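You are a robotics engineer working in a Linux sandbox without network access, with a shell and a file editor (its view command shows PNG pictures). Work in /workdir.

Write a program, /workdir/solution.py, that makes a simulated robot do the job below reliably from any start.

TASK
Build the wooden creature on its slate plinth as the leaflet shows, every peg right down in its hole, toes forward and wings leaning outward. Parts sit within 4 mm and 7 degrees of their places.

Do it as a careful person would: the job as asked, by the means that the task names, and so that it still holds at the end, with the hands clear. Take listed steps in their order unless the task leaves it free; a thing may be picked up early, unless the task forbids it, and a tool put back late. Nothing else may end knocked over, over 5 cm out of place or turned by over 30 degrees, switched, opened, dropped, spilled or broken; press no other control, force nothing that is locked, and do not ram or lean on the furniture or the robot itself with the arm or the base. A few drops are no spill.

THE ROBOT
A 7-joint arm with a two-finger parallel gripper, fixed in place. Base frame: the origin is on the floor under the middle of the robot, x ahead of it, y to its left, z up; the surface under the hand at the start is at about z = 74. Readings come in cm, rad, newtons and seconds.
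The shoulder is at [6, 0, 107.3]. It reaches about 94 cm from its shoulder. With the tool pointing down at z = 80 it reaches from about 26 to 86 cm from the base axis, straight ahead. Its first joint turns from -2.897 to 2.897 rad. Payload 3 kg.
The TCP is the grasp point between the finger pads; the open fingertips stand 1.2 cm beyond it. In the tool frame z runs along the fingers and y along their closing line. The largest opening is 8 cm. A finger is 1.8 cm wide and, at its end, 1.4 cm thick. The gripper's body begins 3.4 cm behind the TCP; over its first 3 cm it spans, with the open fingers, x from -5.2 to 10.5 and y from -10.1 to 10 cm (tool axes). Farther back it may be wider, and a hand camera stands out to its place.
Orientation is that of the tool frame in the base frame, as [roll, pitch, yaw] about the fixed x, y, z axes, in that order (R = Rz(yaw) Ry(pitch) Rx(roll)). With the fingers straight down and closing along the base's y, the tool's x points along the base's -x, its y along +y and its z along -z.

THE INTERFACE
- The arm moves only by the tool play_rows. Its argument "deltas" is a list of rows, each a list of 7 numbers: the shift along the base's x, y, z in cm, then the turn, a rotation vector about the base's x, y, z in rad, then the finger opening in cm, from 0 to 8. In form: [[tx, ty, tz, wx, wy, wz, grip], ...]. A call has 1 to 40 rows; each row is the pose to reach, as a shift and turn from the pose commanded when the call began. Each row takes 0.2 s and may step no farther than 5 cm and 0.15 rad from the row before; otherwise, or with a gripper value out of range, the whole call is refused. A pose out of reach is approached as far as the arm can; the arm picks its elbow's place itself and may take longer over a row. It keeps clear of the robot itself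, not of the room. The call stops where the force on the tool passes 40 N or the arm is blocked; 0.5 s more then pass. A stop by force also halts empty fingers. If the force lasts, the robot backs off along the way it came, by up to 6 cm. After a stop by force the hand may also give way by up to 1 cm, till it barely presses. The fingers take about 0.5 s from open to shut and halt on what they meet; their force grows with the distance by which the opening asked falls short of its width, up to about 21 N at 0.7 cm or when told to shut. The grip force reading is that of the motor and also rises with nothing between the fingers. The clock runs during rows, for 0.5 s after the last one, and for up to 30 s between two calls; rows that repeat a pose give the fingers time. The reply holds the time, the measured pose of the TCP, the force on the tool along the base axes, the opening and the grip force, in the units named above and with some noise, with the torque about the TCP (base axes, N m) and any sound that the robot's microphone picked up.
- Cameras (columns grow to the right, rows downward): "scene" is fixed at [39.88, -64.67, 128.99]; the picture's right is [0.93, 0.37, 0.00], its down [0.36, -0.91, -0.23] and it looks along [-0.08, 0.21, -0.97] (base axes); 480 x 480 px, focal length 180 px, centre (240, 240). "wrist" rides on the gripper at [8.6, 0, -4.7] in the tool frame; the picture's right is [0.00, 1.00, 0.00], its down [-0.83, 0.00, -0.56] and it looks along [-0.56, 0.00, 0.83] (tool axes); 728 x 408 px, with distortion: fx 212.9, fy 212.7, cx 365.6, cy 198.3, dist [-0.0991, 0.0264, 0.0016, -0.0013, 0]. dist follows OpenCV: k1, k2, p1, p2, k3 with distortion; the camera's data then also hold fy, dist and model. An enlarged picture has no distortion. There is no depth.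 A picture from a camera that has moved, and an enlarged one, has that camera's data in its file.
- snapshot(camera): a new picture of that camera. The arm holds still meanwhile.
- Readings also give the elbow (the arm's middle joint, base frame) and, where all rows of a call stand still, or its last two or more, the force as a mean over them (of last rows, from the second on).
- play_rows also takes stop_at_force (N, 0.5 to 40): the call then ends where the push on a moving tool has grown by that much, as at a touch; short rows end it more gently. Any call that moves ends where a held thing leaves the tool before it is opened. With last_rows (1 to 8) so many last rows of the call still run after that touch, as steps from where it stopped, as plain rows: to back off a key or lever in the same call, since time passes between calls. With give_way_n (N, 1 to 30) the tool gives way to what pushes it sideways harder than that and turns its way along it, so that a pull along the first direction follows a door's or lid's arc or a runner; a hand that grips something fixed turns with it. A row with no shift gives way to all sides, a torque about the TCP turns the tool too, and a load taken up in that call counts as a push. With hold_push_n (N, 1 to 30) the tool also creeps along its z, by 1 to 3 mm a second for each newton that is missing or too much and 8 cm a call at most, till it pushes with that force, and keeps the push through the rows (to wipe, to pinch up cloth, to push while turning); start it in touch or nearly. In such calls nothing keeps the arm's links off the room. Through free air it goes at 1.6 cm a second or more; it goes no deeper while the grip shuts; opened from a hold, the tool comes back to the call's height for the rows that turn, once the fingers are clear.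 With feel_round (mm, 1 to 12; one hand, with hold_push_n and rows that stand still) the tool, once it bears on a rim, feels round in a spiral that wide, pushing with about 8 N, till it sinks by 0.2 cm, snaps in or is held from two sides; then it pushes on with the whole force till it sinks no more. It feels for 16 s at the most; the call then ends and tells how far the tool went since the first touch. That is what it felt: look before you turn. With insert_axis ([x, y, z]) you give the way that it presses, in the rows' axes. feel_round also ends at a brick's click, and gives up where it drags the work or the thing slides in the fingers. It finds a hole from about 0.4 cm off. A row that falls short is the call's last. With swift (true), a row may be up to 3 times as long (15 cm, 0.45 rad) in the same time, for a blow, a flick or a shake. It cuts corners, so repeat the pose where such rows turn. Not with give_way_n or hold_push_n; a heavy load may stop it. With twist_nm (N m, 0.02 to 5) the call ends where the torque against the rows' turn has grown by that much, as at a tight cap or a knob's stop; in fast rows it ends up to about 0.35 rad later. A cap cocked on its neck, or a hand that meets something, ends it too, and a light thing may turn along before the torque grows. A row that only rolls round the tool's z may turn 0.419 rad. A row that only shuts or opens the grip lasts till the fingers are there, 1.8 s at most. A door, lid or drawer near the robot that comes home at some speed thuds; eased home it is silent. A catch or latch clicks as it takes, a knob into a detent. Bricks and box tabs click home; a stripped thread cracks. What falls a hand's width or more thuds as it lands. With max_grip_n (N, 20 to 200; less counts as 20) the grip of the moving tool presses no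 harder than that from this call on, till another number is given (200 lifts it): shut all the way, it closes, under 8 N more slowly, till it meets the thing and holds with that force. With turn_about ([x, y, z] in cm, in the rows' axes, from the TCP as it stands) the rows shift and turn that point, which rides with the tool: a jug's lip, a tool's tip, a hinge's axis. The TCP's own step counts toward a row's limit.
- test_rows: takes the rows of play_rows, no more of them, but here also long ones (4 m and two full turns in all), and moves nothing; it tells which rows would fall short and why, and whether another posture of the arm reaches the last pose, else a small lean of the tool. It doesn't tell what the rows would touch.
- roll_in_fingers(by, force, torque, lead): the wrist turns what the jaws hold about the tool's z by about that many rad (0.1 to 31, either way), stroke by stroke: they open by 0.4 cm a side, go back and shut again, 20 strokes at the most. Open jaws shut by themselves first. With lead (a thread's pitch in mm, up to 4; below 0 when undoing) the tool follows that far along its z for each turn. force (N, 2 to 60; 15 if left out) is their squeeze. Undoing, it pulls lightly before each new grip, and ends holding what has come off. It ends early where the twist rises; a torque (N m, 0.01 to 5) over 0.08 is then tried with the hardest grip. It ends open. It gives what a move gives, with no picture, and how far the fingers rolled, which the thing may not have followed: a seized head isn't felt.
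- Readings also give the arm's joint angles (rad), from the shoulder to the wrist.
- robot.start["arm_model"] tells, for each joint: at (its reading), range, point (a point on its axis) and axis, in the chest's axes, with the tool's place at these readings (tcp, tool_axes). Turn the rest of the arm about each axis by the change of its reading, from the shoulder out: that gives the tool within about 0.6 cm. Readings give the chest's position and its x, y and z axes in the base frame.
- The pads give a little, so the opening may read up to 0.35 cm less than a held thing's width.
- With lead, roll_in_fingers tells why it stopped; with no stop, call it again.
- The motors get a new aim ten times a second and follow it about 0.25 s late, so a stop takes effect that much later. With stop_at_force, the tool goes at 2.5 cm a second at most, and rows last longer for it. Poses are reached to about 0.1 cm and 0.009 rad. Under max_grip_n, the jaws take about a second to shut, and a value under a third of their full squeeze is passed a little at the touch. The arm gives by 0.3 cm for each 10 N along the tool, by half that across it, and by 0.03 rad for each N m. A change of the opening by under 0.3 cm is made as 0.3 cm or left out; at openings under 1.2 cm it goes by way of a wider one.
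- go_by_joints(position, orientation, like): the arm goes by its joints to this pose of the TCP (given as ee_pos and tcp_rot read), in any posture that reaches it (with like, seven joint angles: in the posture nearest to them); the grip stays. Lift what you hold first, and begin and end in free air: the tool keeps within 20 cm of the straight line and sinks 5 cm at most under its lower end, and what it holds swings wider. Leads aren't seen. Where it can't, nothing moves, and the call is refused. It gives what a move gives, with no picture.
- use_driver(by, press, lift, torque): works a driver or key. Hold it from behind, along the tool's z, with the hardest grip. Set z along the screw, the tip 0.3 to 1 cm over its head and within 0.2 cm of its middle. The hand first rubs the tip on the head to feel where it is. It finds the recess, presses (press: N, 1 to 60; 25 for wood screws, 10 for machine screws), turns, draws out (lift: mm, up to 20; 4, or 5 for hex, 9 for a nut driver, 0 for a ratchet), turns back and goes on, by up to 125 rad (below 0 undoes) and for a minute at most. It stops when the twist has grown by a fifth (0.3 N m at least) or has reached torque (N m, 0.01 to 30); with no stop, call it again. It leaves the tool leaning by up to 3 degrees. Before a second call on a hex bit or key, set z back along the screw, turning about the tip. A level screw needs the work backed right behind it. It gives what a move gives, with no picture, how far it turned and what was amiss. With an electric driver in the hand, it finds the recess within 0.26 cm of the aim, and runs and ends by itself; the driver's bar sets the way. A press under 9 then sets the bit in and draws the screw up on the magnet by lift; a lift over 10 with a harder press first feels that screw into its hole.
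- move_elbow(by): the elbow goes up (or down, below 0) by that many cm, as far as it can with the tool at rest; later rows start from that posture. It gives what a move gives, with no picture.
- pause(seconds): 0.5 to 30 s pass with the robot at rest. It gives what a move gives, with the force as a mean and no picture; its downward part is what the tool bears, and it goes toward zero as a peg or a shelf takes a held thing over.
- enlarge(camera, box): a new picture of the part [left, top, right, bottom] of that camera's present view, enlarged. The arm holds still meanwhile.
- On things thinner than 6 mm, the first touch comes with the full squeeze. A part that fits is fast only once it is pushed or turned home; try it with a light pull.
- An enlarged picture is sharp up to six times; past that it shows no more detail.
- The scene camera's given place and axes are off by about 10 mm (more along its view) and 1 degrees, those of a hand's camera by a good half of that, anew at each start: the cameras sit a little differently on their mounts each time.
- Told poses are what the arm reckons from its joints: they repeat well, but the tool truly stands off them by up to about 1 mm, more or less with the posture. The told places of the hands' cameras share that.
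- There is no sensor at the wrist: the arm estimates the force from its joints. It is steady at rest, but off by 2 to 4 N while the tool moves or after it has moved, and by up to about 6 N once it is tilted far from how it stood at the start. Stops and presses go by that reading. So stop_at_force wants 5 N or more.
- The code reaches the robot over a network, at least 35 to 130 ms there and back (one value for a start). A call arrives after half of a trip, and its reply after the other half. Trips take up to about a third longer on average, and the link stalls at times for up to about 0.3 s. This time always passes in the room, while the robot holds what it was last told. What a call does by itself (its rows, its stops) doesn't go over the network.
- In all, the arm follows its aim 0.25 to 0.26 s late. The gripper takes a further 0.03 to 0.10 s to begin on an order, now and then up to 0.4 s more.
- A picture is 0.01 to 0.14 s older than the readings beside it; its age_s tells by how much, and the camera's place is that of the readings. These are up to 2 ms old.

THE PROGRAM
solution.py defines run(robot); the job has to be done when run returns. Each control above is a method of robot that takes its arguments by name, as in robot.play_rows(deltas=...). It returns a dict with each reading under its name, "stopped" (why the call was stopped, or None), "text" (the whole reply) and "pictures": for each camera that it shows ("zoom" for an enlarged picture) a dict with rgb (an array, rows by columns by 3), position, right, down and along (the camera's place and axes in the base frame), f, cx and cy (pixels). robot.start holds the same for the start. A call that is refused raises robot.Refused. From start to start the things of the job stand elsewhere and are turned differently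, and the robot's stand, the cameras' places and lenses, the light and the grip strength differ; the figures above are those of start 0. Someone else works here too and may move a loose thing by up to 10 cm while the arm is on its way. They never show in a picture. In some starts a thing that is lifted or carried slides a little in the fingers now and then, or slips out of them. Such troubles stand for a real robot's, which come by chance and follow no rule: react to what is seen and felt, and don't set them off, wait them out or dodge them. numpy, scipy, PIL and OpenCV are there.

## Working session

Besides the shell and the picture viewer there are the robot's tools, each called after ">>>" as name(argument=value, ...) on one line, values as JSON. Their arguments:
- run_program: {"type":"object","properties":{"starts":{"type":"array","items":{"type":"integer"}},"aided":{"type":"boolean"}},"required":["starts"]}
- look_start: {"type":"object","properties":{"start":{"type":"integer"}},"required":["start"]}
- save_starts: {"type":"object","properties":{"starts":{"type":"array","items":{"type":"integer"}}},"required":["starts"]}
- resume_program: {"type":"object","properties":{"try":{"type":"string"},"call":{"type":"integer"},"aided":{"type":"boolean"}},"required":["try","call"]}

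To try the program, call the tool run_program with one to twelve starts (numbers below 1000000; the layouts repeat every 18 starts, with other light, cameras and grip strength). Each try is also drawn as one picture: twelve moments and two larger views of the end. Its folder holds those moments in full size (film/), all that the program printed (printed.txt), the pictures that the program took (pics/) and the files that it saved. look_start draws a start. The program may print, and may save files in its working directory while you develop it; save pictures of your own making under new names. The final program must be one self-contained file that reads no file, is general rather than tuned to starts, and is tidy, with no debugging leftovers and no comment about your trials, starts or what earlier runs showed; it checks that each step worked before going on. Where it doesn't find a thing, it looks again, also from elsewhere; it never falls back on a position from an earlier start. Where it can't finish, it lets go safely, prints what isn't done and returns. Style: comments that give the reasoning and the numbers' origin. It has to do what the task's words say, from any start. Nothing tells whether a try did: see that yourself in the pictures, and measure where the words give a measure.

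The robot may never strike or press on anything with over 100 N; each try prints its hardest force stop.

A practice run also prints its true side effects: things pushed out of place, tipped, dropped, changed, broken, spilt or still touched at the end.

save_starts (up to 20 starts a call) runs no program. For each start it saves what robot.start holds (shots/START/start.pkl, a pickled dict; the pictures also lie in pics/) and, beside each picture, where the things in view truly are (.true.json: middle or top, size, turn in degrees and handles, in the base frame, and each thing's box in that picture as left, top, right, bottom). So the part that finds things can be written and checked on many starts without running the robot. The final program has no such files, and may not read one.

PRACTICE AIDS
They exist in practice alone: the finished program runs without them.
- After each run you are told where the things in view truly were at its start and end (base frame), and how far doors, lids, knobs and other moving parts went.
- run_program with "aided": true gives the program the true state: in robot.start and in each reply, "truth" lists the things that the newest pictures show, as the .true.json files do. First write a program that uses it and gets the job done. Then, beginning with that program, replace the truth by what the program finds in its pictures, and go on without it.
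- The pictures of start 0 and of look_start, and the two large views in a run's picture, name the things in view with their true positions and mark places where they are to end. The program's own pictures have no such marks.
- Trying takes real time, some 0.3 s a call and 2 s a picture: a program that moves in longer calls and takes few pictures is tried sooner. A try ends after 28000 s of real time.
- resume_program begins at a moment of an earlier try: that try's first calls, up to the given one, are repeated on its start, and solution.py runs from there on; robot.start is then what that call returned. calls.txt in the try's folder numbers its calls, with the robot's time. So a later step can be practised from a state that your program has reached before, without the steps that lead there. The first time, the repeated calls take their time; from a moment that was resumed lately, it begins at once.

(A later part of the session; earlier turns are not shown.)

View /workdir/dev/t.png

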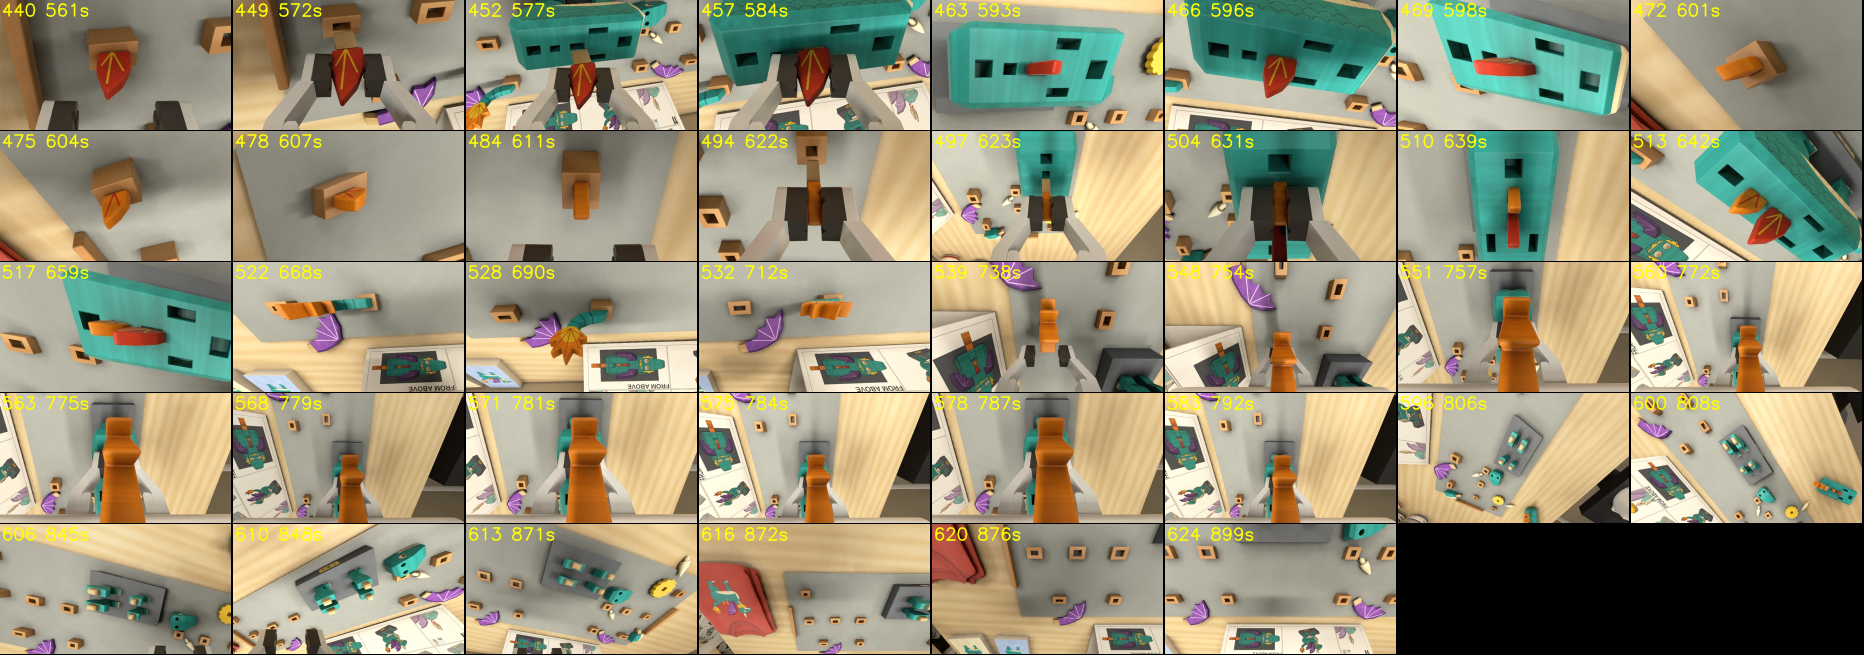

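```bash
cd /workdir; ls; wc -l solution.py dev/src/*.py; cmp solution.py dev/final_052.py && echo same; cat dev/src/90_run.py
```

```text
dev
pics
runs
shots
solution.py
start0
  2650 solution.py
   269 dev/src/10_geometry.py
   191 dev/src/20_models.py
   491 dev/src/30_vision.py
   411 dev/src/40_planning.py
   322 dev/src/50_arm.py
   308 dev/src/60_workshop.py
   239 dev/src/70_routes.py
   223 dev/src/80_handling.py
   254 dev/src/90_run.py
  5358 total
same


# ---------------------------------------------------------------------------- the job

def log(*a): print(f"[{len(REC.log) if 'REC' in globals() else 0}]", *a, file=LOG, flush=True)  # DEV
LOG = open("log.txt", "w") if "OFFLINE" not in globals() else sys.stdout  # DEV


class Builder:
    def __init__(self, shop):
        self.shop, self.arm, self.router = shop, shop.arm, Router(shop)
        self.hand, self.checked, self.shoves = None, collections.Counter(), collections.Counter()

    def open_seats(self):
        """What is left to do, step by step."""
        filled = [thing.seat for thing in self.shop.parts]
        return [left for left in ([seat for seat in step if seat not in filled] for step in STEPS) if left]

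    def goal(self, seat):
        """The seat's part, its pose there, and what bears it."""
        shape, bearer, place = seat
        bearer = next(thing for thing in self.shop.things()
                      if thing.shape is bearer and (thing.seat or bearer is PLINTH))
        return shape, bearer.T @ pose(place), bearer

    def inspect(self, thing):
        """Looks at a loose part closely; gives the views."""
        shop = self.shop
        shapes = ([shape for shape in WINGS if shape in shop.lacking(shop.creature()[1:])] if thing.shape in WINGS
                  else [thing.shape])
        # The ruff's outline repeats every 30 degrees, but its square hole does not.
        spins = (0, -1, 1) if thing.shape is RUFF and not thing.into else (0,)
        hints = [Thing(thing.shape, thing.T @ pose(R=turn(k * np.pi / 6 * EZ)), thing.into) for k in spins]
        seen, views = shop.examine(shapes, thing.middle, thing.shape.radius + 1.5, shop.things(without=thing), hints)
        if not seen:
            shop.parts.remove(thing)
            raise Trouble(f"the {thing.shape.name} is not where it was")
        log("  moved by", show(seen.T, thing.T), seen.middle.round(2))  # DEV
        if seen.shape is not thing.shape:       # from afar the wings may be taken for one another
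            shop.parts = [other for other in shop.parts if other.shape is not seen.shape]
        thing.shape, thing.T, thing.into = seen.shape, seen.T, seen.into
        return views

    def check_seat(self, thing, seat):
        """Measures how a part sits, with the hand away; it counts as built in if it is right down."""
        shop, goal = self.shop, self.goal(seat)[1]
        if thing.shape is HORN:
            goal = pose(goal[:3, 3], turn_onto(thing.T[:3, 2], goal[:3, 2]) @ thing.T[:3, :3])
        views = shop.close_views(carry(goal, thing.shape.middle), max(thing.shape.radius + 1, 4))
        thing.T, agree = max((fit(thing.shape, start, views, shop.things(without=thing), (0.4, 0.25, 0.15, 0.1),
                                  (0.3, 0.3, 0.6, 0.1, 0.1, 0.1), frame=start)
                              for start in (goal, thing.T)), key=lambda f: f[1])
        log("SEAT", thing.shape.name, len(views), round(agree, 2), show(thing.T, goal))  # DEV
        shift, lean = offset(thing.T, goal)
        straight = np.linalg.norm(lean[:2]) < 0.1 and (abs(lean[2]) < 0.2 or thing.shape in (HORN, RUFF))
        thing.seat = seat if agree > 0.4 and shift[2] < 0.2 and straight else None

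    def move(self, thing, views, move):
        log("MOVE", thing.shape.name, move.dev)  # DEV
        if not np.isfinite(move.cost):
            raise Trouble(f"there is no way to take the {thing.shape.name} to its seat")
        self.hand = Hand(self.shop, thing, move)
        self.hand.take(views)
        self.hand.draw_in()
        self.hand.set_in() if move.into else self.hand.set_down()
        self.hand = None

    def shove(self, thing, stroke):
        arm, start, end = self.arm, stroke.start, stroke.end
        log("SHOVE", thing.shape.name, start[:3, 3].round(1), end[:3, 3].round(1), stroke.opening, round(stroke.ease, 1), thing.T[:3].round(3).tolist())  # DEV
        arm.set_grip(stroke.opening)
        arm.travel(shifted(start, 3 * EZ), self.shop.heights(), [start, end])
        if arm.move(start, 0.3, stop_at_force=6):
            arm.move(end, 0.4, stop_at_force=10)
        log("  shoved", show(arm.T, end), arm.force, arm.stopped)  # DEV
        gone = (arm.T[:3, 3] - start[:3, 3]) * (1, 1, 0)
        thing.T = between(thing.T, stroke.T, np.linalg.norm(gone) / apart(start, end)[0])
        arm.play(stepped(chain([arm.T, shifted(arm.T, -0.1 * gone), shifted(arm.T, 4 * EZ - 0.1 * gone)]), 0.5, 0.1))

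    def uncover(self, thing, move, neighbours=True):
        """Where even the best grasp is risky, sets a neighbour aside or shoves the part; tells whether it did."""
        other = self.router.in_the_way_of(thing) if neighbours and move.risk > 4 else None
        if other:
            log("in the way of", thing.shape.name, move.dev, "is", other.shape.name)  # DEV
            self.set_aside(other, for_another=True)
            return True
        # A shove takes the place of a very poor grasp, but one that doesn't help is not repeated for ever.
        stroke = self.router.stroke(thing) if move.risk > 5 + self.shoves[thing] and not thing.into else None
        if stroke and stroke.ease < move.risk:
            self.shoves[thing] += 1
            self.shove(thing, stroke)
            return True
        return False

    def install(self, thing, seat):
        """Takes the part to its seat, in as many moves as it needs."""
        for _ in range(10):
            fallen = self.router.on_seat_of(thing, self.goal(seat)[1])
            if fallen:
                log("on the seat of", thing.shape.name, "is", fallen.shape.name)  # DEV
                self.set_aside(fallen)
                continue
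            views = self.inspect(thing)
            shape, goal, bearer = self.goal(seat)
            if thing.shape is not shape:
                return
            if apart(thing.T, goal)[0] < 0.25:
                self.check_seat(thing, seat)
                if thing.seat:
                    return
            move = self.router.plan(thing, goal, bearer, self.shop.heights(without=thing))
            if not self.uncover(thing, move):
                self.move(thing, views, move)
                if thing.into is bearer:
                    return self.check_seat(thing, seat)

    def foresee(self, thing):
        """A loose part's goal, what is to bear it, and the creature as it will stand by its turn."""
        bearers, standing = {PLINTH: self.shop.plinth}, [self.shop.plinth]
        for step in STEPS:
            placed = [Thing(shape, bearers[bearer].T @ pose(place), bearers[bearer]) for shape, bearer, place in step]
            for part in placed:
                if part.shape is thing.shape:
                    return part.T, part.into, standing
                bearers[part.shape] = part
            standing += placed

    def set_aside(self, thing, for_another=False):
        """Moves a part to where it can be taken in its turn. If it only makes room for another, it takes no holder."""
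        for _ in range(6):
            views = self.inspect(thing)
            (goal, bearer, standing), now = self.foresee(thing), self.shop.heights(without=thing)
            move = self.router.plan(thing, goal, bearer, now.plus(standing), now, not for_another)
            if not self.uncover(thing, move, not for_another):
                return self.move(thing, views, move)

    def make_way(self, thing):
        """Sets a part aside now if it would be much harder, or hardly possible, to take it past the creature."""
        now, later = (self.shop.furniture.plus(built) for built in (self.shop.creature(), self.foresee(thing)[2]))
        if self.router.ease(thing, later) > 3.5:
            self.inspect(thing)
            log("make way?", thing.shape.name, [round(self.router.ease(thing, h), 1) for h in (now, later)])  # DEV
            if self.router.ease(thing, later) > np.clip(self.router.ease(thing, now) + 0.7, 3.5, 5):
                self.set_aside(thing)

    def free_hand(self):
        """Puts down what the fingers still hold and withdraws them."""
        arm, hand, thing = self.arm, self.hand, self.hand.thing
        self.router.failed.append((hand.shape, hand.move.on_part, hand.touched))
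        if hand.holds():
            arm.move(shifted(arm.T, 2.6 * EZ), 0.3, stop_at_force=20)
            hand.put_away(self.router.free_spot(thing, hand.heights))
        else:
            if arm.load:        # it has fallen, so it is to be looked for below, or in its hole if that was near
                self.shop.parts.remove(thing)
                thing.T = arm.T @ arm.load.T
                if hand.move.into and apart(thing.T, hand.move.goal)[0] < 4:
                    thing.T, thing.into = hand.move.goal, hand.move.into
            arm.load = None
            if arm.grip == 0:
                arm.set_grip(arm.opening + 1)
            arm.move(arm.T @ pose((0, 0, -3)), 0.4, stop_at_force=15)
        self.hand = None

    def review(self):
        """Looks the creature over from the top down. A part that bears nothing and sits amiss is to be redone."""
        shop = self.shop
        built = sorted((thing for thing in shop.parts if thing.seat), key=lambda thing: -KIT.index(thing.shape))
        views = shop.close_views(shop.creature_middle(), 11) if built else []
        for thing in built:
            bears = any(other.seat and thing.shape in (other.seat[1], *UNDER.get(other.shape, ())) for other in built)
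            if not bears and any(in_sight(view, thing.shape, thing.T, shop.things(without=thing)) for view in views):
                T, agree = fit(thing.shape, thing.T, views, shop.things(without=thing), (0.25, 0.15),
                               (0.2, 0.2, 0.2, 0.03, 0.03, 0.03))
                log("review", thing.shape.name, round(agree, 2), show(T, thing.T))  # DEV
                if agree < 0.5 or apart(T, thing.T)[0] > 0.2:
                    self.check_seat(thing, thing.seat)

    def next_job(self):
        """The next part to handle and its seat; no seat if it is only to be checked for lying in the way."""
        shop, seats = self.shop, self.open_seats()[0]
        if any(shape in shop.lacking(shop.parts) for shape, _, _ in seats):
            shop.search()
        loose = [thing for thing in shop.parts if not thing.seat]
        for thing in loose:
            if self.checked[thing] < 3 and all(thing.shape is not seat[0] for seat in seats):
                return thing, None
        due = [thing for thing in loose if any(thing.shape is seat[0] for seat in seats)]
        if not due:
            raise Trouble(f"the {seats[0][0].name} is not to be found")
        k, thing = self.router.first_of([self.goal(seat) for seat in seats], due)
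        return thing, seats[k]

    def build(self):
        """Works until all is built and reviewed. After a setback, it frees the hand and looks around anew."""
        shop, setbacks, upset, thing = self.shop, 0, False, None
        while setbacks < 25:
            try:
                if not shop.calibrated:
                    shop.find_plinth()
                elif upset:
                    if self.hand:
                        self.free_hand()
                    shop.follow()
                    shop.search(thing)
                    # A part that is still lacking might hide a built one.
                    if not thing or thing.shape not in shop.lacking(shop.parts):
                        self.review()
                upset, thing = False, None
                snapshot(self)  # DEV
                if not self.open_seats():
                    self.review()
                    if not self.open_seats():
                        return
                thing, seat = self.next_job()
                if seat:
                    self.install(thing, seat)
                    setbacks += not thing.seat
                else:
                    self.checked[thing] += 1
                    self.make_way(thing)
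                    self.checked[thing] = 3
            # The last two come from a picture or a fit that was useless.
            except (Trouble, self.arm.robot.Refused, ValueError, cv2.error) as trouble:
                log("TROUBLE", trouble)  # DEV
                isinstance(trouble, Trouble) or traceback.print_exc(file=LOG)  # DEV
                print("Setback:", trouble)
                setbacks, upset = setbacks + 1, True
                if setbacks > globals().get('LIMIT', 13): return  # DEV

    def withdraw(self):
        """Lets go of what is still held, low over whatever is below, and takes the hand up and away."""
        arm = self.arm
        if self.hand and self.hand.holds():
            try:
                self.free_hand()
            except (Trouble, arm.robot.Refused):
                arm.move(pose((*arm.T[:2, 3], TABLE), arm.T[:3, :3]), 0.5, stop_at_force=6)
                self.hand.let_go()
        arm.load = None
        if self.shop.calibrated:
            arm.go_up(self.shop.heights())


def snapshot(b): "REC" in globals() and REC.snapshot(b)  # DEV
def run(robot):
    builder = Builder(Workshop(robot))
    builder.build()
    try:
        builder.withdraw()
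    except (Trouble, robot.Refused) as trouble:
        print("The hand could not be withdrawn:", trouble)
    left = [seat[0].name for step in builder.open_seats() for seat in step]
    print(f"Not built in: {', '.join(left)}." if left else "The creature is built.")
```

```bash
cd /workdir; cat dev/src/80_handling.py
```

```text
# ---------------------------------------------------------------------------- taking and setting parts

def offset(T, goal):
    """How far a pose is from a goal, in the goal's axes: shift and turn."""
    D = inverse(goal) @ T
    return D[:3, 3], turn_vector(D[:3, :3])


def show(T, goal): return np.round(offset(T, goal)[0], 2).tolist(), np.round(offset(T, goal)[1], 3).tolist()  # DEV


class Hand:
    """One move of a part: taking it, measuring how it lies in the fingers, and setting it in or down."""

    def __init__(self, shop, thing, move):
        self.shop, self.arm, self.camera, self.thing, self.move = shop, shop.arm, shop.camera, thing, move
        self.shape, self.heights = thing.shape, shop.heights(without=thing)
        self.width, self.touched = move.width, False
        self.spare = 0.0 if move.firm else spare(self.shape, move.into)

    def holds(self):
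        return self.arm.load and self.arm.opening > max(self.width - 0.5, self.width / 2)

    def widest(self, tool, width):
        """The widest useful opening for which there is room beside the part."""
        way = [tool @ pose((0, 0, -back)) for back in (0, 1, 2, 4)]
        narrowest = width + 2 * GAP
        room = min(self.heights.gripper_room(way, narrowest).min(), 0.25)
        return next((opening for opening in np.minimum(width + np.array([1.6, 1.2, 0.9]), 8)
                     if self.heights.gripper_room(way, opening + 0.2).min() >= max(room, 0.05)), narrowest)

    def backed_off(self, tool, opening):
        """The pose along the fingers from which the hand is free to go straight up."""
        way = [tool @ pose((0, 0, -back)) for back in np.arange(1, 12.0)]
        clear = np.cumprod(self.heights.gripper_room(way, opening) > 0) > 0
        room = np.minimum(self.shop.heights().gripper_room(way, opening), 0.5) * clear
        return way[2 + room[2:].argmax()]

    def take(self, views):
        thing, arm, on_part = self.thing, self.arm, self.move.on_part
        tool = thing.T @ on_part
        opening = self.widest(tool, self.width)
        if not self.shop.heights().gripper_room([arm.T], opening)[0]:
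            arm.go_up(self.shop.heights())
        arm.set_grip(opening)
        arm.travel(self.backed_off(tool, opening), self.shop.heights(), [tool])
        view, others = self.camera.shoot(thing.middle, self.shape.radius + 1), self.shop.things(without=thing)
        # Someone may have moved the part while the arm was on its way.
        seen, agree = fit(self.shape, thing.T, [view], others, (0.2, 0.1), (0.1, 0.1, 0.05, 0.02, 0.02, 0.03))
        log("  before grasp", round(agree, 2), show(seen, thing.T))  # DEV
        if in_sight(view, self.shape, thing.T, others) and (agree < 0.4 or apart(seen, thing.T)[0] > 0.4):
            raise Trouble(f"the {self.shape.name} is no longer where it was")
        thing.T = self.shop.refit(thing, [*views, view], others, (0.1,))[1].T
        tool, self.touched = thing.T @ on_part, True
        if not (arm.move(tool @ pose((0, 0, -2)), 0.5, stop_at_force=7) and arm.move(tool, 0.3, stop_at_force=7)):
            # The fingertips may touch the table a little early.
            if apart(arm.T, tool)[0] > 0.2:
                raise Trouble(f"the fingers met something on their way to the {self.shape.name}")
        else:
            arm.settle(tool)
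        log("  at grasp", show(arm.T, tool), arm.force)  # DEV
        held, before = inverse(arm.T) @ thing.T, arm.T
        arm.set_grip(0)
        log("  shut", arm.opening, round(self.width, 2), arm.force)  # DEV
        globals().get("GRASPS", []).append((len(globals().get("REC", self).__dict__.get("log", [])), self.shape.name, self.move.dev, held, arm.T, arm.opening, self.width))  # DEV
        if arm.stopped or thing.into and apart(arm.T, before)[0] > 0.3:     # as a rule, the tool gives by under 0.2 cm
            raise Trouble(f"the hand was jolted as it closed on the {self.shape.name}")
        if not (-0.45 if self.move.firm else -0.3 * self.width) < arm.opening - self.width < 0.3:
            raise Trouble(f"the fingers did not close on the {self.shape.name} as they should")
        # The pads centre the part and square it up; along them it stays where it was.
        squared = inverse(on_part)
        squared[[0, 2], 3] += (held @ on_part)[[0, 2], 3]
        arm.load, self.width = Thing(self.shape, squared), arm.opening
        up, taken = thing.T[:3, 2] if thing.into else EZ, arm.T
        if not arm.move(shifted(taken, (self.shape.peg_length + 0.8) * up), 0.3, stop_at_force=12) and self.holds():
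            arm.move(taken, 0.3, stop_at_force=25)      # pulling on would drag the board along
            self.let_go()
            raise Trouble(f"the {self.shape.name} did not come up freely")
        thing.into = None
        self.look()

    def draw_in(self):
        """A part that falls from high up may tumble 10 cm, so a far one is first brought well within reach, low."""
        arm = self.arm
        far = np.linalg.norm(arm.T[:2, 3] - Kinematics.SHOULDER[:2]) - 72       # the arm takes parts up to some 84 cm
        for climb in (0.2, 0.5, 1) if far > 2 else ():
            way = [glide(arm.T, shifted(arm.T, far * (climb * EZ - level(radial(arm.T[:3, 3])))))]
            if (arm.room(stepped(way, 1, 0.1), self.heights).min() > 0.5
                    and arm.passable(way, self.heights) and arm.run_along(way)):
                log("  drawn in", round(far, 1), climb)  # DEV
                return

    def look(self, centre=None, field=0.0):
        """Finds how the part lies in the fingers, and gives the picture.

        Held by broad faces, it can only shift along the pads and turn about the closing line.
        """
        arm, prior = self.arm, self.arm.T @ self.arm.load.T
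        if not self.holds():
            raise Trouble(f"the {self.shape.name} slipped out of the fingers")
        view = self.camera.shoot(carry(prior, self.shape.middle) if centre is None else centre,
                                 max(self.shape.radius + 1, field))
        others, self.thing.T = self.shop.things(without=self.thing), prior
        if not in_sight(view, self.shape, prior, others):
            log("  in hand: hidden")  # DEV
            return view
        askew = np.array([0, 1, 0, 1, 0, 1]) * (not self.move.firm or self.shape in WINGS and self.width > 1)
        T, agree = fit(self.shape, prior, [view], others, (0.25, 0.15, 0.1),
                       (0.1, 0.04, 0.1, 0.015, 0.025, 0.015) + 0.06 * askew, frame=arm.T)
        log("  in hand", round(agree, 2), show(T @ inverse(prior) @ arm.T, arm.T), arm.opening)  # DEV
        if agree < 0.9:
            # It may have slid. If so, that will have been mostly down or up, for weight and pushes act that way.
            closing = arm.T[:3, 1]
            aside = unit(np.cross(closing, -EZ))
            down = np.cross(aside, closing)
            frame = pose(arm.T[:3, 3], np.c_[aside, closing, down])
            starts = [shifted(turned_about(prior, turn(angle * closing), arm.T[:3, 3]), x * aside + z * down)
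                      for x, z, angle in ((0, 0.4, 0), (0, 0.9, 0), (0, -0.5, 0), (0.5, 0.2, 0), (-0.5, 0.2, 0),
                                          (0, 0.2, 0.2), (0, 0.2, -0.2))]
            if agree < 0.5:
                starts += [turned_about(prior, turn(angle * axis), arm.T[:3, 3])
                           for angle in (0.5, -0.5, 0.25, -0.25) for axis in arm.T[:3, :3].T]
            slid = [fit(self.shape, start, [view], others, (0.5, 0.25, 0.15, 0.1),
                        (0.25, 0.05, 0.8, 0.02, 0.1, 0.02) + 0.15 * askew, prior, frame) for start in starts]
            best = max(slid, key=lambda s: s[1])
            # Of many fits, one is a little better by chance, the more so if it is also turned.
            lead = 0.08 if best[1] > 0.86 else 0.16 if apart(best[0], T)[1] < 0.04 else 0.25
            log("  slid?", round(best[1], 2), show(best[0] @ inverse(prior) @ frame, frame), "TAKEN" * (best[1] > agree + lead))  # DEV
            if best[1] > agree + lead:
                T, agree = best
        if agree < 0.3:
            raise Trouble(f"the {self.shape.name} is not in the fingers as it should be")
        arm.load.T, self.thing.T = inverse(arm.T) @ T, T
        return view

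    def tool_for(self, T):
        return T @ inverse(self.arm.load.T)

    def aim(self, goal, bearer):
        """Sees the part and the hole in one picture, so that the camera's errors fall out; gives the goal anew."""
        view = self.look(carry(goal, (0, 0, 2)), 5)
        others = self.shop.things(without=bearer)
        if not in_sight(view, bearer.shape, bearer.T, others):
            log("  bearer: hidden")  # DEV
            return goal
        T, agree = fit(bearer.shape, bearer.T, [view], others, (0.25, 0.15, 0.1), (0.1, 0.1, 0.07, 0.005, 0.005, 0.01),
                       frame=self.move.goal)
        log("  bearer", round(agree, 2), show(T @ inverse(bearer.T) @ self.move.goal, self.move.goal))  # DEV
        if agree < 0.55:        # it may have been nudged; in its place, more of its edges agree
            found, more = max((fit(bearer.shape, shifted(bearer.T, 0.6 * level(azimuth)), [view], others,
                                   (0.5, 0.25, 0.15, 0.1), (0.5, 0.5, 0.02, 0.005, 0.005, 0.03), frame=self.move.goal)
                               for azimuth in np.arange(6) * np.pi / 3), key=lambda f: f[1])
            log("  nudged?", round(more, 2), show(found @ inverse(bearer.T) @ self.move.goal, self.move.goal))  # DEV
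            if more > max(0.6, agree + 0.25):
                change = found @ inverse(bearer.T)
                self.shop.displace(bearer, change)
                self.move.goal, self.heights = change @ self.move.goal, self.shop.heights(without=self.thing)
                return self.move.goal
        if agree < 0.3:
            raise Trouble(f"the {bearer.shape.name} is not where it was")
        return T @ inverse(bearer.T) @ self.move.goal

    def set_in(self):
        arm, depth, goal = self.arm, self.shape.peg_length - self.spare, self.move.goal
        up = goal[:3, 2]

        def height():
            return offset(arm.T @ arm.load.T, goal)[0][2]

        arm.travel(self.tool_for(shifted(goal, (depth + 0.8) * up)), self.heights, [self.tool_for(goal)])
        for spiral in (3, 5, 5, 9):
            goal = self.aim(goal, self.move.into)
            over = self.tool_for(shifted(goal, (depth + 0.3) * up))
            if arm.move(over, 0.3, stop_at_force=10):
                arm.settle(over, carry(arm.load.T, (0, 0, -self.shape.peg_length)))
                log("  over hole", show(arm.T @ arm.load.T, goal), arm.force)  # DEV
                # It takes some 6 N for a peg's chamfer to lead the arm aside.
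                arm.move(shifted(arm.T, -(height() + 0.05) * up), 0.1, stop_at_force=10)
            log("  down", show(arm.T @ arm.load.T, goal), arm.force, (arm.stopped or "")[:30])  # DEV
            if not self.holds():
                raise Trouble(f"the {self.shape.name} slipped out of the fingers")
            if 0.15 < height() < depth + 0.2:       # any higher, and it is not the peg's tip that has touched
                arm.play([arm.T] * 2, hold_push_n=8, feel_round=spiral, insert_axis=(-up).tolist())
                log("  felt", show(arm.T @ arm.load.T, goal), arm.force, (arm.stopped or "")[:300])  # DEV
            self.look()
            log("  seen", show(self.thing.T, goal))  # DEV
            shift = offset(self.thing.T, goal)[0]
            if shift[2] < 0.4 * depth and np.linalg.norm(shift[:2]) < 0.5:
                self.thing.T, self.thing.into = shifted(self.thing.T, -self.spare * up), self.move.into
                return self.let_go()
            arm.move(shifted(arm.T, max(0.6, depth + 0.8 - height()) * up), 0.3)
            arm.move(self.tool_for(shifted(goal, (depth + 0.8) * up)), 0.3, stop_at_force=10)
        raise Trouble(f"the {self.shape.name} does not go into its hole")

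    def set_down(self):
        arm, goal = self.arm, self.move.goal
        arm.travel(self.tool_for(shifted(goal, 1.5 * EZ)), self.heights, [self.tool_for(goal)])
        self.look()
        goal = shifted(goal, -self.spare * EZ)
        arm.move(self.tool_for(shifted(goal, 0.03 * EZ)), 0.15, stop_at_force=5)
        log("  laid", show(arm.T @ arm.load.T, goal), arm.force, (arm.stopped or "")[:30])  # DEV
        self.thing.T = goal
        self.let_go()

    def put_away(self, spot):
        """Lowers the part onto a free spot just as it is held."""
        arm = self.arm
        R = turn((radial(spot) - radial(arm.T[:3, 3])) * EZ) @ turn_onto(arm.T[:3, 2], -EZ) @ arm.T[:3, :3]
        drop = max(1.4, -carry(pose(R=R) @ arm.load.T, self.shape.corners)[:, 2].min())
        arm.travel(pose(spot + (drop + 3) * EZ, R), self.heights)
        arm.move(pose(spot + drop * EZ, R), 0.2, stop_at_force=5)
        self.thing.T = arm.T @ arm.load.T
        self.let_go()

    def let_go(self):
        arm = self.arm
        opening = self.widest(arm.T, arm.opening + 0.15)
        arm.load = None
        arm.set_grip(opening)
        log("  opened", arm.opening, arm.force)  # DEV
        arm.move(self.backed_off(arm.T, opening), 0.4, stop_at_force=10)
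```

```bash
cd /workdir; cat dev/src/50_arm.py
```

```text
# ---------------------------------------------------------------------------- moving the arm

DOWN = np.diag([-1.0, 1.0, -1.0])       # fingers down; the wrist camera is on the robot's side and looks outward


def radial(point):
    return np.arctan2(point[1], point[0] - Kinematics.SHOULDER[0])


def glide(A, B, extra=0):
    """The straight way between two poses, as a function of its share; extra adds full turns of the wrist."""
    swing = turn_onto(A[:3, 2], B[:3, 2])
    roll = turn_vector(A[:3, :3].T @ swing.T @ B[:3, :3])[2]
    roll -= 2 * np.pi * np.sign(roll) * extra
    swing = turn_vector(swing)

    def way(t):
        return pose(A[:3, 3] + t * (B[:3, 3] - A[:3, 3]), turn(t * swing) @ A[:3, :3] @ turn(t * roll * EZ))
    way.length, way.angle = apart(A, B)[0], np.hypot(np.linalg.norm(swing), roll)
    return way


def chain(poses):
    return [glide(A, B) for A, B in zip(poses, poses[1:])]


def stepped(ways, length, angle, eased=False):
    """Poses along the ways, no farther apart than length and angle."""
    poses = []
    for way in ways:
        n = int(np.ceil(max(way.length / length, way.angle / angle) * (1.25 if eased else 1)))
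        t = np.arange(1, n + 1) / max(n, 1)
        poses += map(way, t - np.sin(2 * np.pi * t) / (8 * np.pi) if eased else t)
        poses += [way(1)] * (eased and n > 0)       # the arm lags, so it would cut the corner without this
    return poses


class Arm:
    def __init__(self, robot):
        self.robot, self.kinematics = robot, Kinematics(robot.start)
        self.grip = min(robot.start["opening"], 8)
        self.load = None        # what is held: a Thing whose pose is in the tool frame
        self.note(robot.start)

    def note(self, reply):
        self.T = pose(reply["ee_pos"], Rotation.from_euler("xyz", reply["tcp_rot"]).as_matrix())
        self.q, self.force = np.array(reply["joint angles"]), np.array(reply["wrist_force"])
        self.opening, self.stopped = reply["opening"], reply["stopped"]

    def rows(self, poses):
        """Rows count from the measured pose, so that each call makes up for what the last fell short by."""
        return [[*map(float, P[:3, 3] - self.T[:3, 3]), *map(float, turn_vector(P[:3, :3] @ self.T[:3, :3].T)),
                 float(self.grip)] for P in poses]

    def play(self, poses, **options):
        """Goes through the poses; tells whether it got to the end without a stop."""
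        while poses:
            count = next((k for k, P in enumerate(poses) if k == 40 or apart(P, self.T)[1] > 2.8), len(poses))
            self.note(self.robot.play_rows(deltas=self.rows(poses[:count]), **options))
            if self.stopped or apart(self.T, poses[count - 1])[0] > 1:
                return False
            poses = poses[count:]
        return True

    def move(self, T, step=2.0, **options):
        return self.play(stepped([glide(self.T, T)], step, 0.1) or [T], **options)

    def settle(self, T, point=(0, 0, 0)):
        """Brings a point of the tool to where T puts it. The joints stick within about 0.5 mm of their aim."""
        force = self.force
        for _ in range(4):
            miss = carry(T, point) - carry(self.T, point)
            if np.linalg.norm(self.force - force) > 5:      # something is in the way
                return
            if apart(self.T, T)[1] > 0.012:
                self.move(T)
            elif np.linalg.norm(miss) > 0.04:
                self.move(shifted(self.T, 0.75 * miss))

        self.grip = np.clip(opening, 0, 8)
        self.play([self.T] * 2)

    def room(self, poses, heights):
        room = heights.gripper_room(poses, self.opening if self.load else max(self.grip, self.opening))
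        if self.load:
            room = np.minimum(room, heights.room(poses, carry(self.load.T, self.load.shape.skin(0.4))))
        return room

    def follow(self, q, ways):
        """The postures that the arm will pass through on the ways; None if it gets stuck."""
        postures = [q]
        for P in stepped(ways, 4, 0.25):
            (q,), (there,) = self.kinematics.solve(P[None], q[None], 6)
            if not there:
                return None
            postures.append(q)
        return np.array(postures)

    def passable(self, ways, heights):
        postures = self.follow(self.q, ways)
        return postures is not None and np.isfinite(self.kinematics.strain(postures, heights).max())

    def plan_way(self, goal, heights, then, extra):
        """Up, across and down, no higher than needed. Gives a cost, the three ways, and whether to raise the elbow."""
        start, kinematics = self.T, self.kinematics
        ends = np.clip(self.room([start, goal], heights).min(), 0.5, 1.5)
        hanging = np.vstack([HAND.corners, FINGER.corners]
                            + [carry(load.T, load.shape.corners) for load in [self.load] if load])
        onward = chain([goal, *then])
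        for rise in (0, 2, 4, 6, 8, 10, 13, 16, 19, 22, 26, 30):
            z = min(start[2, 3], goal[2, 3]) + rise
            corners = [shifted(T, EZ * max(0, z - T[2, 3])) for T in (start, goal)]
            ways = [glide(start, corners[0]), glide(*corners, extra), glide(corners[1], goal)]
            # A long way leads above all loose parts (7 cm), for one may have been moved since it was seen.
            if ways[1].length > 15 and min(carry(T, hanging)[:, 2].min() for T in corners) < MAT + 7.5:
                continue
            if self.room([corners[0]] + stepped(ways[1:2], 1.5, 0.1), heights).min() < (1.5 if rise else ends):
                continue
            up = self.follow(self.q, ways[:1])
            across = None if up is None or ways[1].angle > 5.8 else self.follow(up[-1], ways[1:2])
            if across is None:
                return None
            if not np.isfinite(kinematics.strain(across, heights).max()):
                continue
            # The elbow drifts aside as the arm moves about. Raised, it is where the planning takes it to be.
            (raised,), (fine,) = kinematics.solve(corners[1][None], across[-1:], 16, elbow_up=True)
            options = []
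            for q, effort in [(across[-1], 0.3 * abs(raised[2] - across[-1, 2])), (raised, 0.06)][:1 + fine]:
                down = self.follow(q, ways[2:] + onward)
                if down is not None:
                    strains = kinematics.strain(np.vstack([(q + across[-1]) / 2, down]), heights)
                    cost = (strains.max() + strains[-1]) / 2 + effort + 0.2 * ways[1].angle
                    options.append((cost, ways, q is raised))
            return min(options, key=lambda option: option[0], default=None)
        return None

    def in_reach(self, poses):
        """The robot's own verdict."""
        poses = poses[::-1][::len(poses) // 38 + 1][::-1]
        return not poses or "fall short" not in self.robot.test_rows(deltas=self.rows(poses))["text"]

    def run_along(self, ways, onward=()):
        if not self.in_reach(stepped([*ways, *onward], 8, 0.4)):
            return False
        if not self.play(stepped(ways, 3.0 if self.load else 4.5, 0.14, eased=True)):
            raise Trouble(f"the arm was stopped on its way ({self.stopped})")
        return True

    def go_by_rows(self, goal, heights, then=()):
        """Tries the wrist's turn both ways round; then are poses that have to be in reach afterwards."""
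        options = []
        for extra in (0, 1):
            if not options or options[0][0] > 1.5:
                options += filter(None, [self.plan_way(goal, heights, then, extra)])
        cost, ways, raise_elbow = min(options, key=lambda option: option[0], default=(np.inf, None, None))
        if not np.isfinite(cost):
            return False
        onward = chain([goal, *then])
        if not raise_elbow:
            return self.run_along(ways, onward)
        if not self.run_along(ways[:2]):
            return False
        before = self.q, self.T  # DEV
        self.note(self.robot.move_elbow(by=30))
        log("    elbow", np.round([before[0][2], self.q[2], self.kinematics.solve(self.T[None], before[0][None], 16, True)[0][0, 2]], 2), np.round(apart(before[1], self.T), 2), self.stopped or "")  # DEV
        return self.passable(ways[2:] + onward, heights) and self.run_along(ways[2:], onward)

    def way_out(self, T, q, heights, twisted=False):
        """Small steps from a cramped or far-flung pose to one high above the things, with the fingers down.

        Of all ways to go on, the ten most promising are kept. Gives the poses, and the posture at their end.
        A twisted wrist can't point down up there. It may lean any way, and goes 6 cm higher to make up for that.
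        """
        def steps(T, room):
            inward, upright = -level(radial(T[:3, 3])), turn_vector(turn_onto(T[:3, 2], -EZ))
            aside, upright = np.cross(EZ, inward), turn(upright * 0.12 / max(np.linalg.norm(upright), 0.12))
            # While the fingers are still among things, there is but one safe way.
            ways = ((EZ, -T[:3, 2], inward, inward + EZ, aside, -aside, 0 * EZ) if room
                    else [EZ if self.load else -T[:3, 2]])
            turns = [np.eye(3), upright]
            if twisted and room:
                turns += [turn(0.12 * axis) for axis in (inward, -inward, aside, -aside)]
            return [pose(T[:3, 3] + 2 * unit(way), R @ T[:3, :3]) for R in turns for way in ways]

        height, tilt = (116, 1.6) if twisted else (110, 0.6)
        paths, postures, rooms, seen = [[T]], q[None], self.room([T], heights), set()
        for _ in range(60):
            parent, poses = map(np.array, zip(*[(k, step) for k, path in enumerate(paths)
                                                for step in steps(path[-1], rooms[k])]))
            postures, there = self.kinematics.solve(poses, postures[parent], 6)
            rooms, before = self.room(poses, heights), rooms[parent]
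            left = (np.maximum(height - poses[:, 2, 3], 0)
                    + 10 * np.maximum(np.arccos(np.clip(-poses[:, 2, 2], -1, 1)) - tilt, 0)
                    + np.maximum(np.linalg.norm(poses[:, :2, 3] - Kinematics.SHOULDER[:2], axis=1) - 60, 0))
            costs = left + 2 * self.kinematics.strain(postures, heights) + 4 * np.maximum(1.5 - rooms, 0)
            kept = []
            for k in np.argsort(costs):
                place = tuple(np.round(poses[k, :3, 2:] * (15, 1)).ravel())
                if (there[k] and costs[k] < np.inf and rooms[k] >= min(before[k], 0.5)
                        and place not in seen and len(kept) < 10):
                    kept.append(k)
                    seen.add(place)
            if not kept:
                break
            paths, postures, rooms = [paths[parent[k]] + [poses[k]] for k in kept], postures[kept], rooms[kept]
            if left[kept[0]] == 0:
                return paths[0], postures[0]
        if twisted:
            raise Trouble("the arm finds no way")
        return self.way_out(T, q, heights, twisted=True)

    def go_up(self, heights):
        if not self.play(self.way_out(self.T, self.q, heights)[0]):
            raise Trouble(f"the arm was stopped on its way up ({self.stopped})")

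    def rise(self, height, heights):
        """Takes the tool to this height at least; straight up, if the joints allow that."""
        way = glide(self.T, shifted(self.T, max(height - self.T[2, 3], 0) * EZ))
        if self.follow(self.q, [way]) is None or not self.run_along([way]):
            self.go_up(heights)

    def go_by_joints(self, posture, T=None):
        """This may stray 20 cm sideways and 5 cm down, so it is done high up only."""
        if T is None:
            T = pose(*(values[0] for values in self.kinematics.forward(posture[None])[:2]))
        try:
            self.note(self.robot.go_by_joints(position=T[:3, 3].tolist(), like=posture.tolist(),
                                              orientation=Rotation.from_matrix(T[:3, :3]).as_euler("xyz").tolist()))
        except self.robot.Refused:
            return False
        if self.stopped:
            raise Trouble(f"the arm was stopped as it changed its posture ({self.stopped})")
        return True

    def way_in(self, way, heights, then):
        """The way, if the arm can follow it. It may be bent aside, to lead the wrist round its stretched posture."""
        axis, shares = level(radial(way[-1][:3, 3])), np.sin(np.linspace(0, 1.2, len(way)).clip(0, 1) * np.pi)
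        for bend in (0, 0.3, -0.3, 0.6, -0.6):
            bent = [self.T] + [turned_about(T, turn(bend * share * axis), T[:3, 3]) for T, share in zip(way, shares)]
            if (np.all(self.room(bent[1:], heights) >= np.minimum(self.room(way, heights), 1.5))
                    and self.passable(chain([*bent, *then]), heights)):
                log("    bend", bend)  # DEV
                return stepped(chain(bent), 2.5, 0.13)
        raise Trouble("the arm finds no way in")

    def travel(self, goal, heights, then=()):
        """Goes to the goal, if need be by way of a place high above the things and a change of posture there."""
        if self.go_by_rows(goal, heights, then):
            return
        log("    by way out")  # DEV
        way, posture = self.way_out(goal, self.kinematics.reach([goal], heights)[0][0], heights)
        self.go_up(heights)
        if self.go_by_rows(goal, heights, then):
            return
        way = way[::-1]
        if not self.go_by_rows(way[0], heights, [*way[1:], *then]):
            log("    by joints")  # DEV
            # With the upper arm upright and the hand 35 cm over the table, the shoulder can unwind without a swing.
            upright = [q * (1, 0, 1, 0, 0, 0, 1) + (0, 0, 0, 1.9, 0, 1.1, 0) for q in (self.q, posture)]
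            if not (self.go_by_joints(posture, way[0])
                    or all(map(self.go_by_joints, upright)) and self.go_by_joints(posture, way[0])):
                raise Trouble("the arm can't change its posture")
        if not self.play(self.way_in(way, heights, then)):
            raise Trouble(f"the arm was stopped on its way ({self.stopped})")

    def blockers(self):
        return [Thing(PALM, self.T)] + [Thing(FINGER, self.T @ F) for F in finger_poses(self.opening)]


class Camera:
    """The wrist camera, with its true mount and its colour balance."""

    def __init__(self, arm):
        self.arm, self.lens = arm, arm.robot.start["pictures"]["wrist"]
        self.told = inverse(arm.T) @ View(self.lens).told
        self.mount, self.grey = np.eye(4), np.full(3, 130.0)

    def shoot(self, target, field):
        """An enlarged picture of field cm to all sides of the target."""
        lens, (height, width) = self.lens, self.lens["rgb"].shape[:2]
        x, y, depth = carry(inverse(self.arm.T @ self.told @ self.mount), target)
        off = np.array([x, y]) / depth
        off *= 1 + lens["dist"][0] * (off @ off) + lens["dist"][1] * (off @ off) ** 2
        half = np.clip(lens["f"] * field / depth, height / 12, height / 2) * np.array([width / height, 1])
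        centre = np.clip(lens["f"] * off + (lens["cx"], lens["cy"]), half, (width, height) - half)
        reply = self.arm.robot.enlarge(camera="wrist", box=np.r_[centre - half, centre + half].round(1).tolist())
        return View(reply["pictures"]["zoom"], self.mount, self.grey, self.arm.blockers())

    def stand(self, target, sight, distance, R):
        """The tool's pose, turned as R, from which the camera sees the target along sight."""
        return pose(target - distance * sight - R @ (self.told @ self.mount)[:3, 3], R)

    def look(self, target, sight, distance, field, heights, turns=None):
        """Sees the target along sight, with as little turning as may be; None if it can't be done."""
        if turns is None:
            turns = [self.arm.T[:3, :3]] + [turn((radial(target) + yaw) * EZ) @ turn(pitch * EY) @ DOWN
                                            for yaw in np.arange(-3, 5) * np.pi / 4 for pitch in (0, -0.35, 0.35)]
        seen = [sight @ R @ self.told[:3, :3] for R in turns]
        # The fingers fill the lower third of the picture.
        stands = [self.stand(target, sight, distance + more, R) for R, (x, y, z) in zip(turns, seen)
                  if abs(x) < 0.8 * z and -0.62 * z < y < 0.05 * z for more in (0, 4)]
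        stands = [T for T, room in zip(stands, self.arm.room(stands, heights) if stands else ()) if room >= 1.5]
        if not stands:
            return None
        costs = self.arm.kinematics.reach(stands, heights)[1] + [
            0.8 * apart(T, self.arm.T)[1] + 0.1 * np.linalg.norm((T @ self.told)[:3, 3] - target) for T in stands]
        for k in np.argsort(costs)[:3]:
            try:
                if np.isfinite(costs[k]):
                    self.arm.travel(stands[k], heights)
                    return self.shoot(target, field)
            except Trouble:
                pass
        return None


def slanting(azimuth, tilt):
    """A line of sight that leans from straight down toward the azimuth."""
    return np.sin(tilt) * level(azimuth) - np.cos(tilt) * EZ
```

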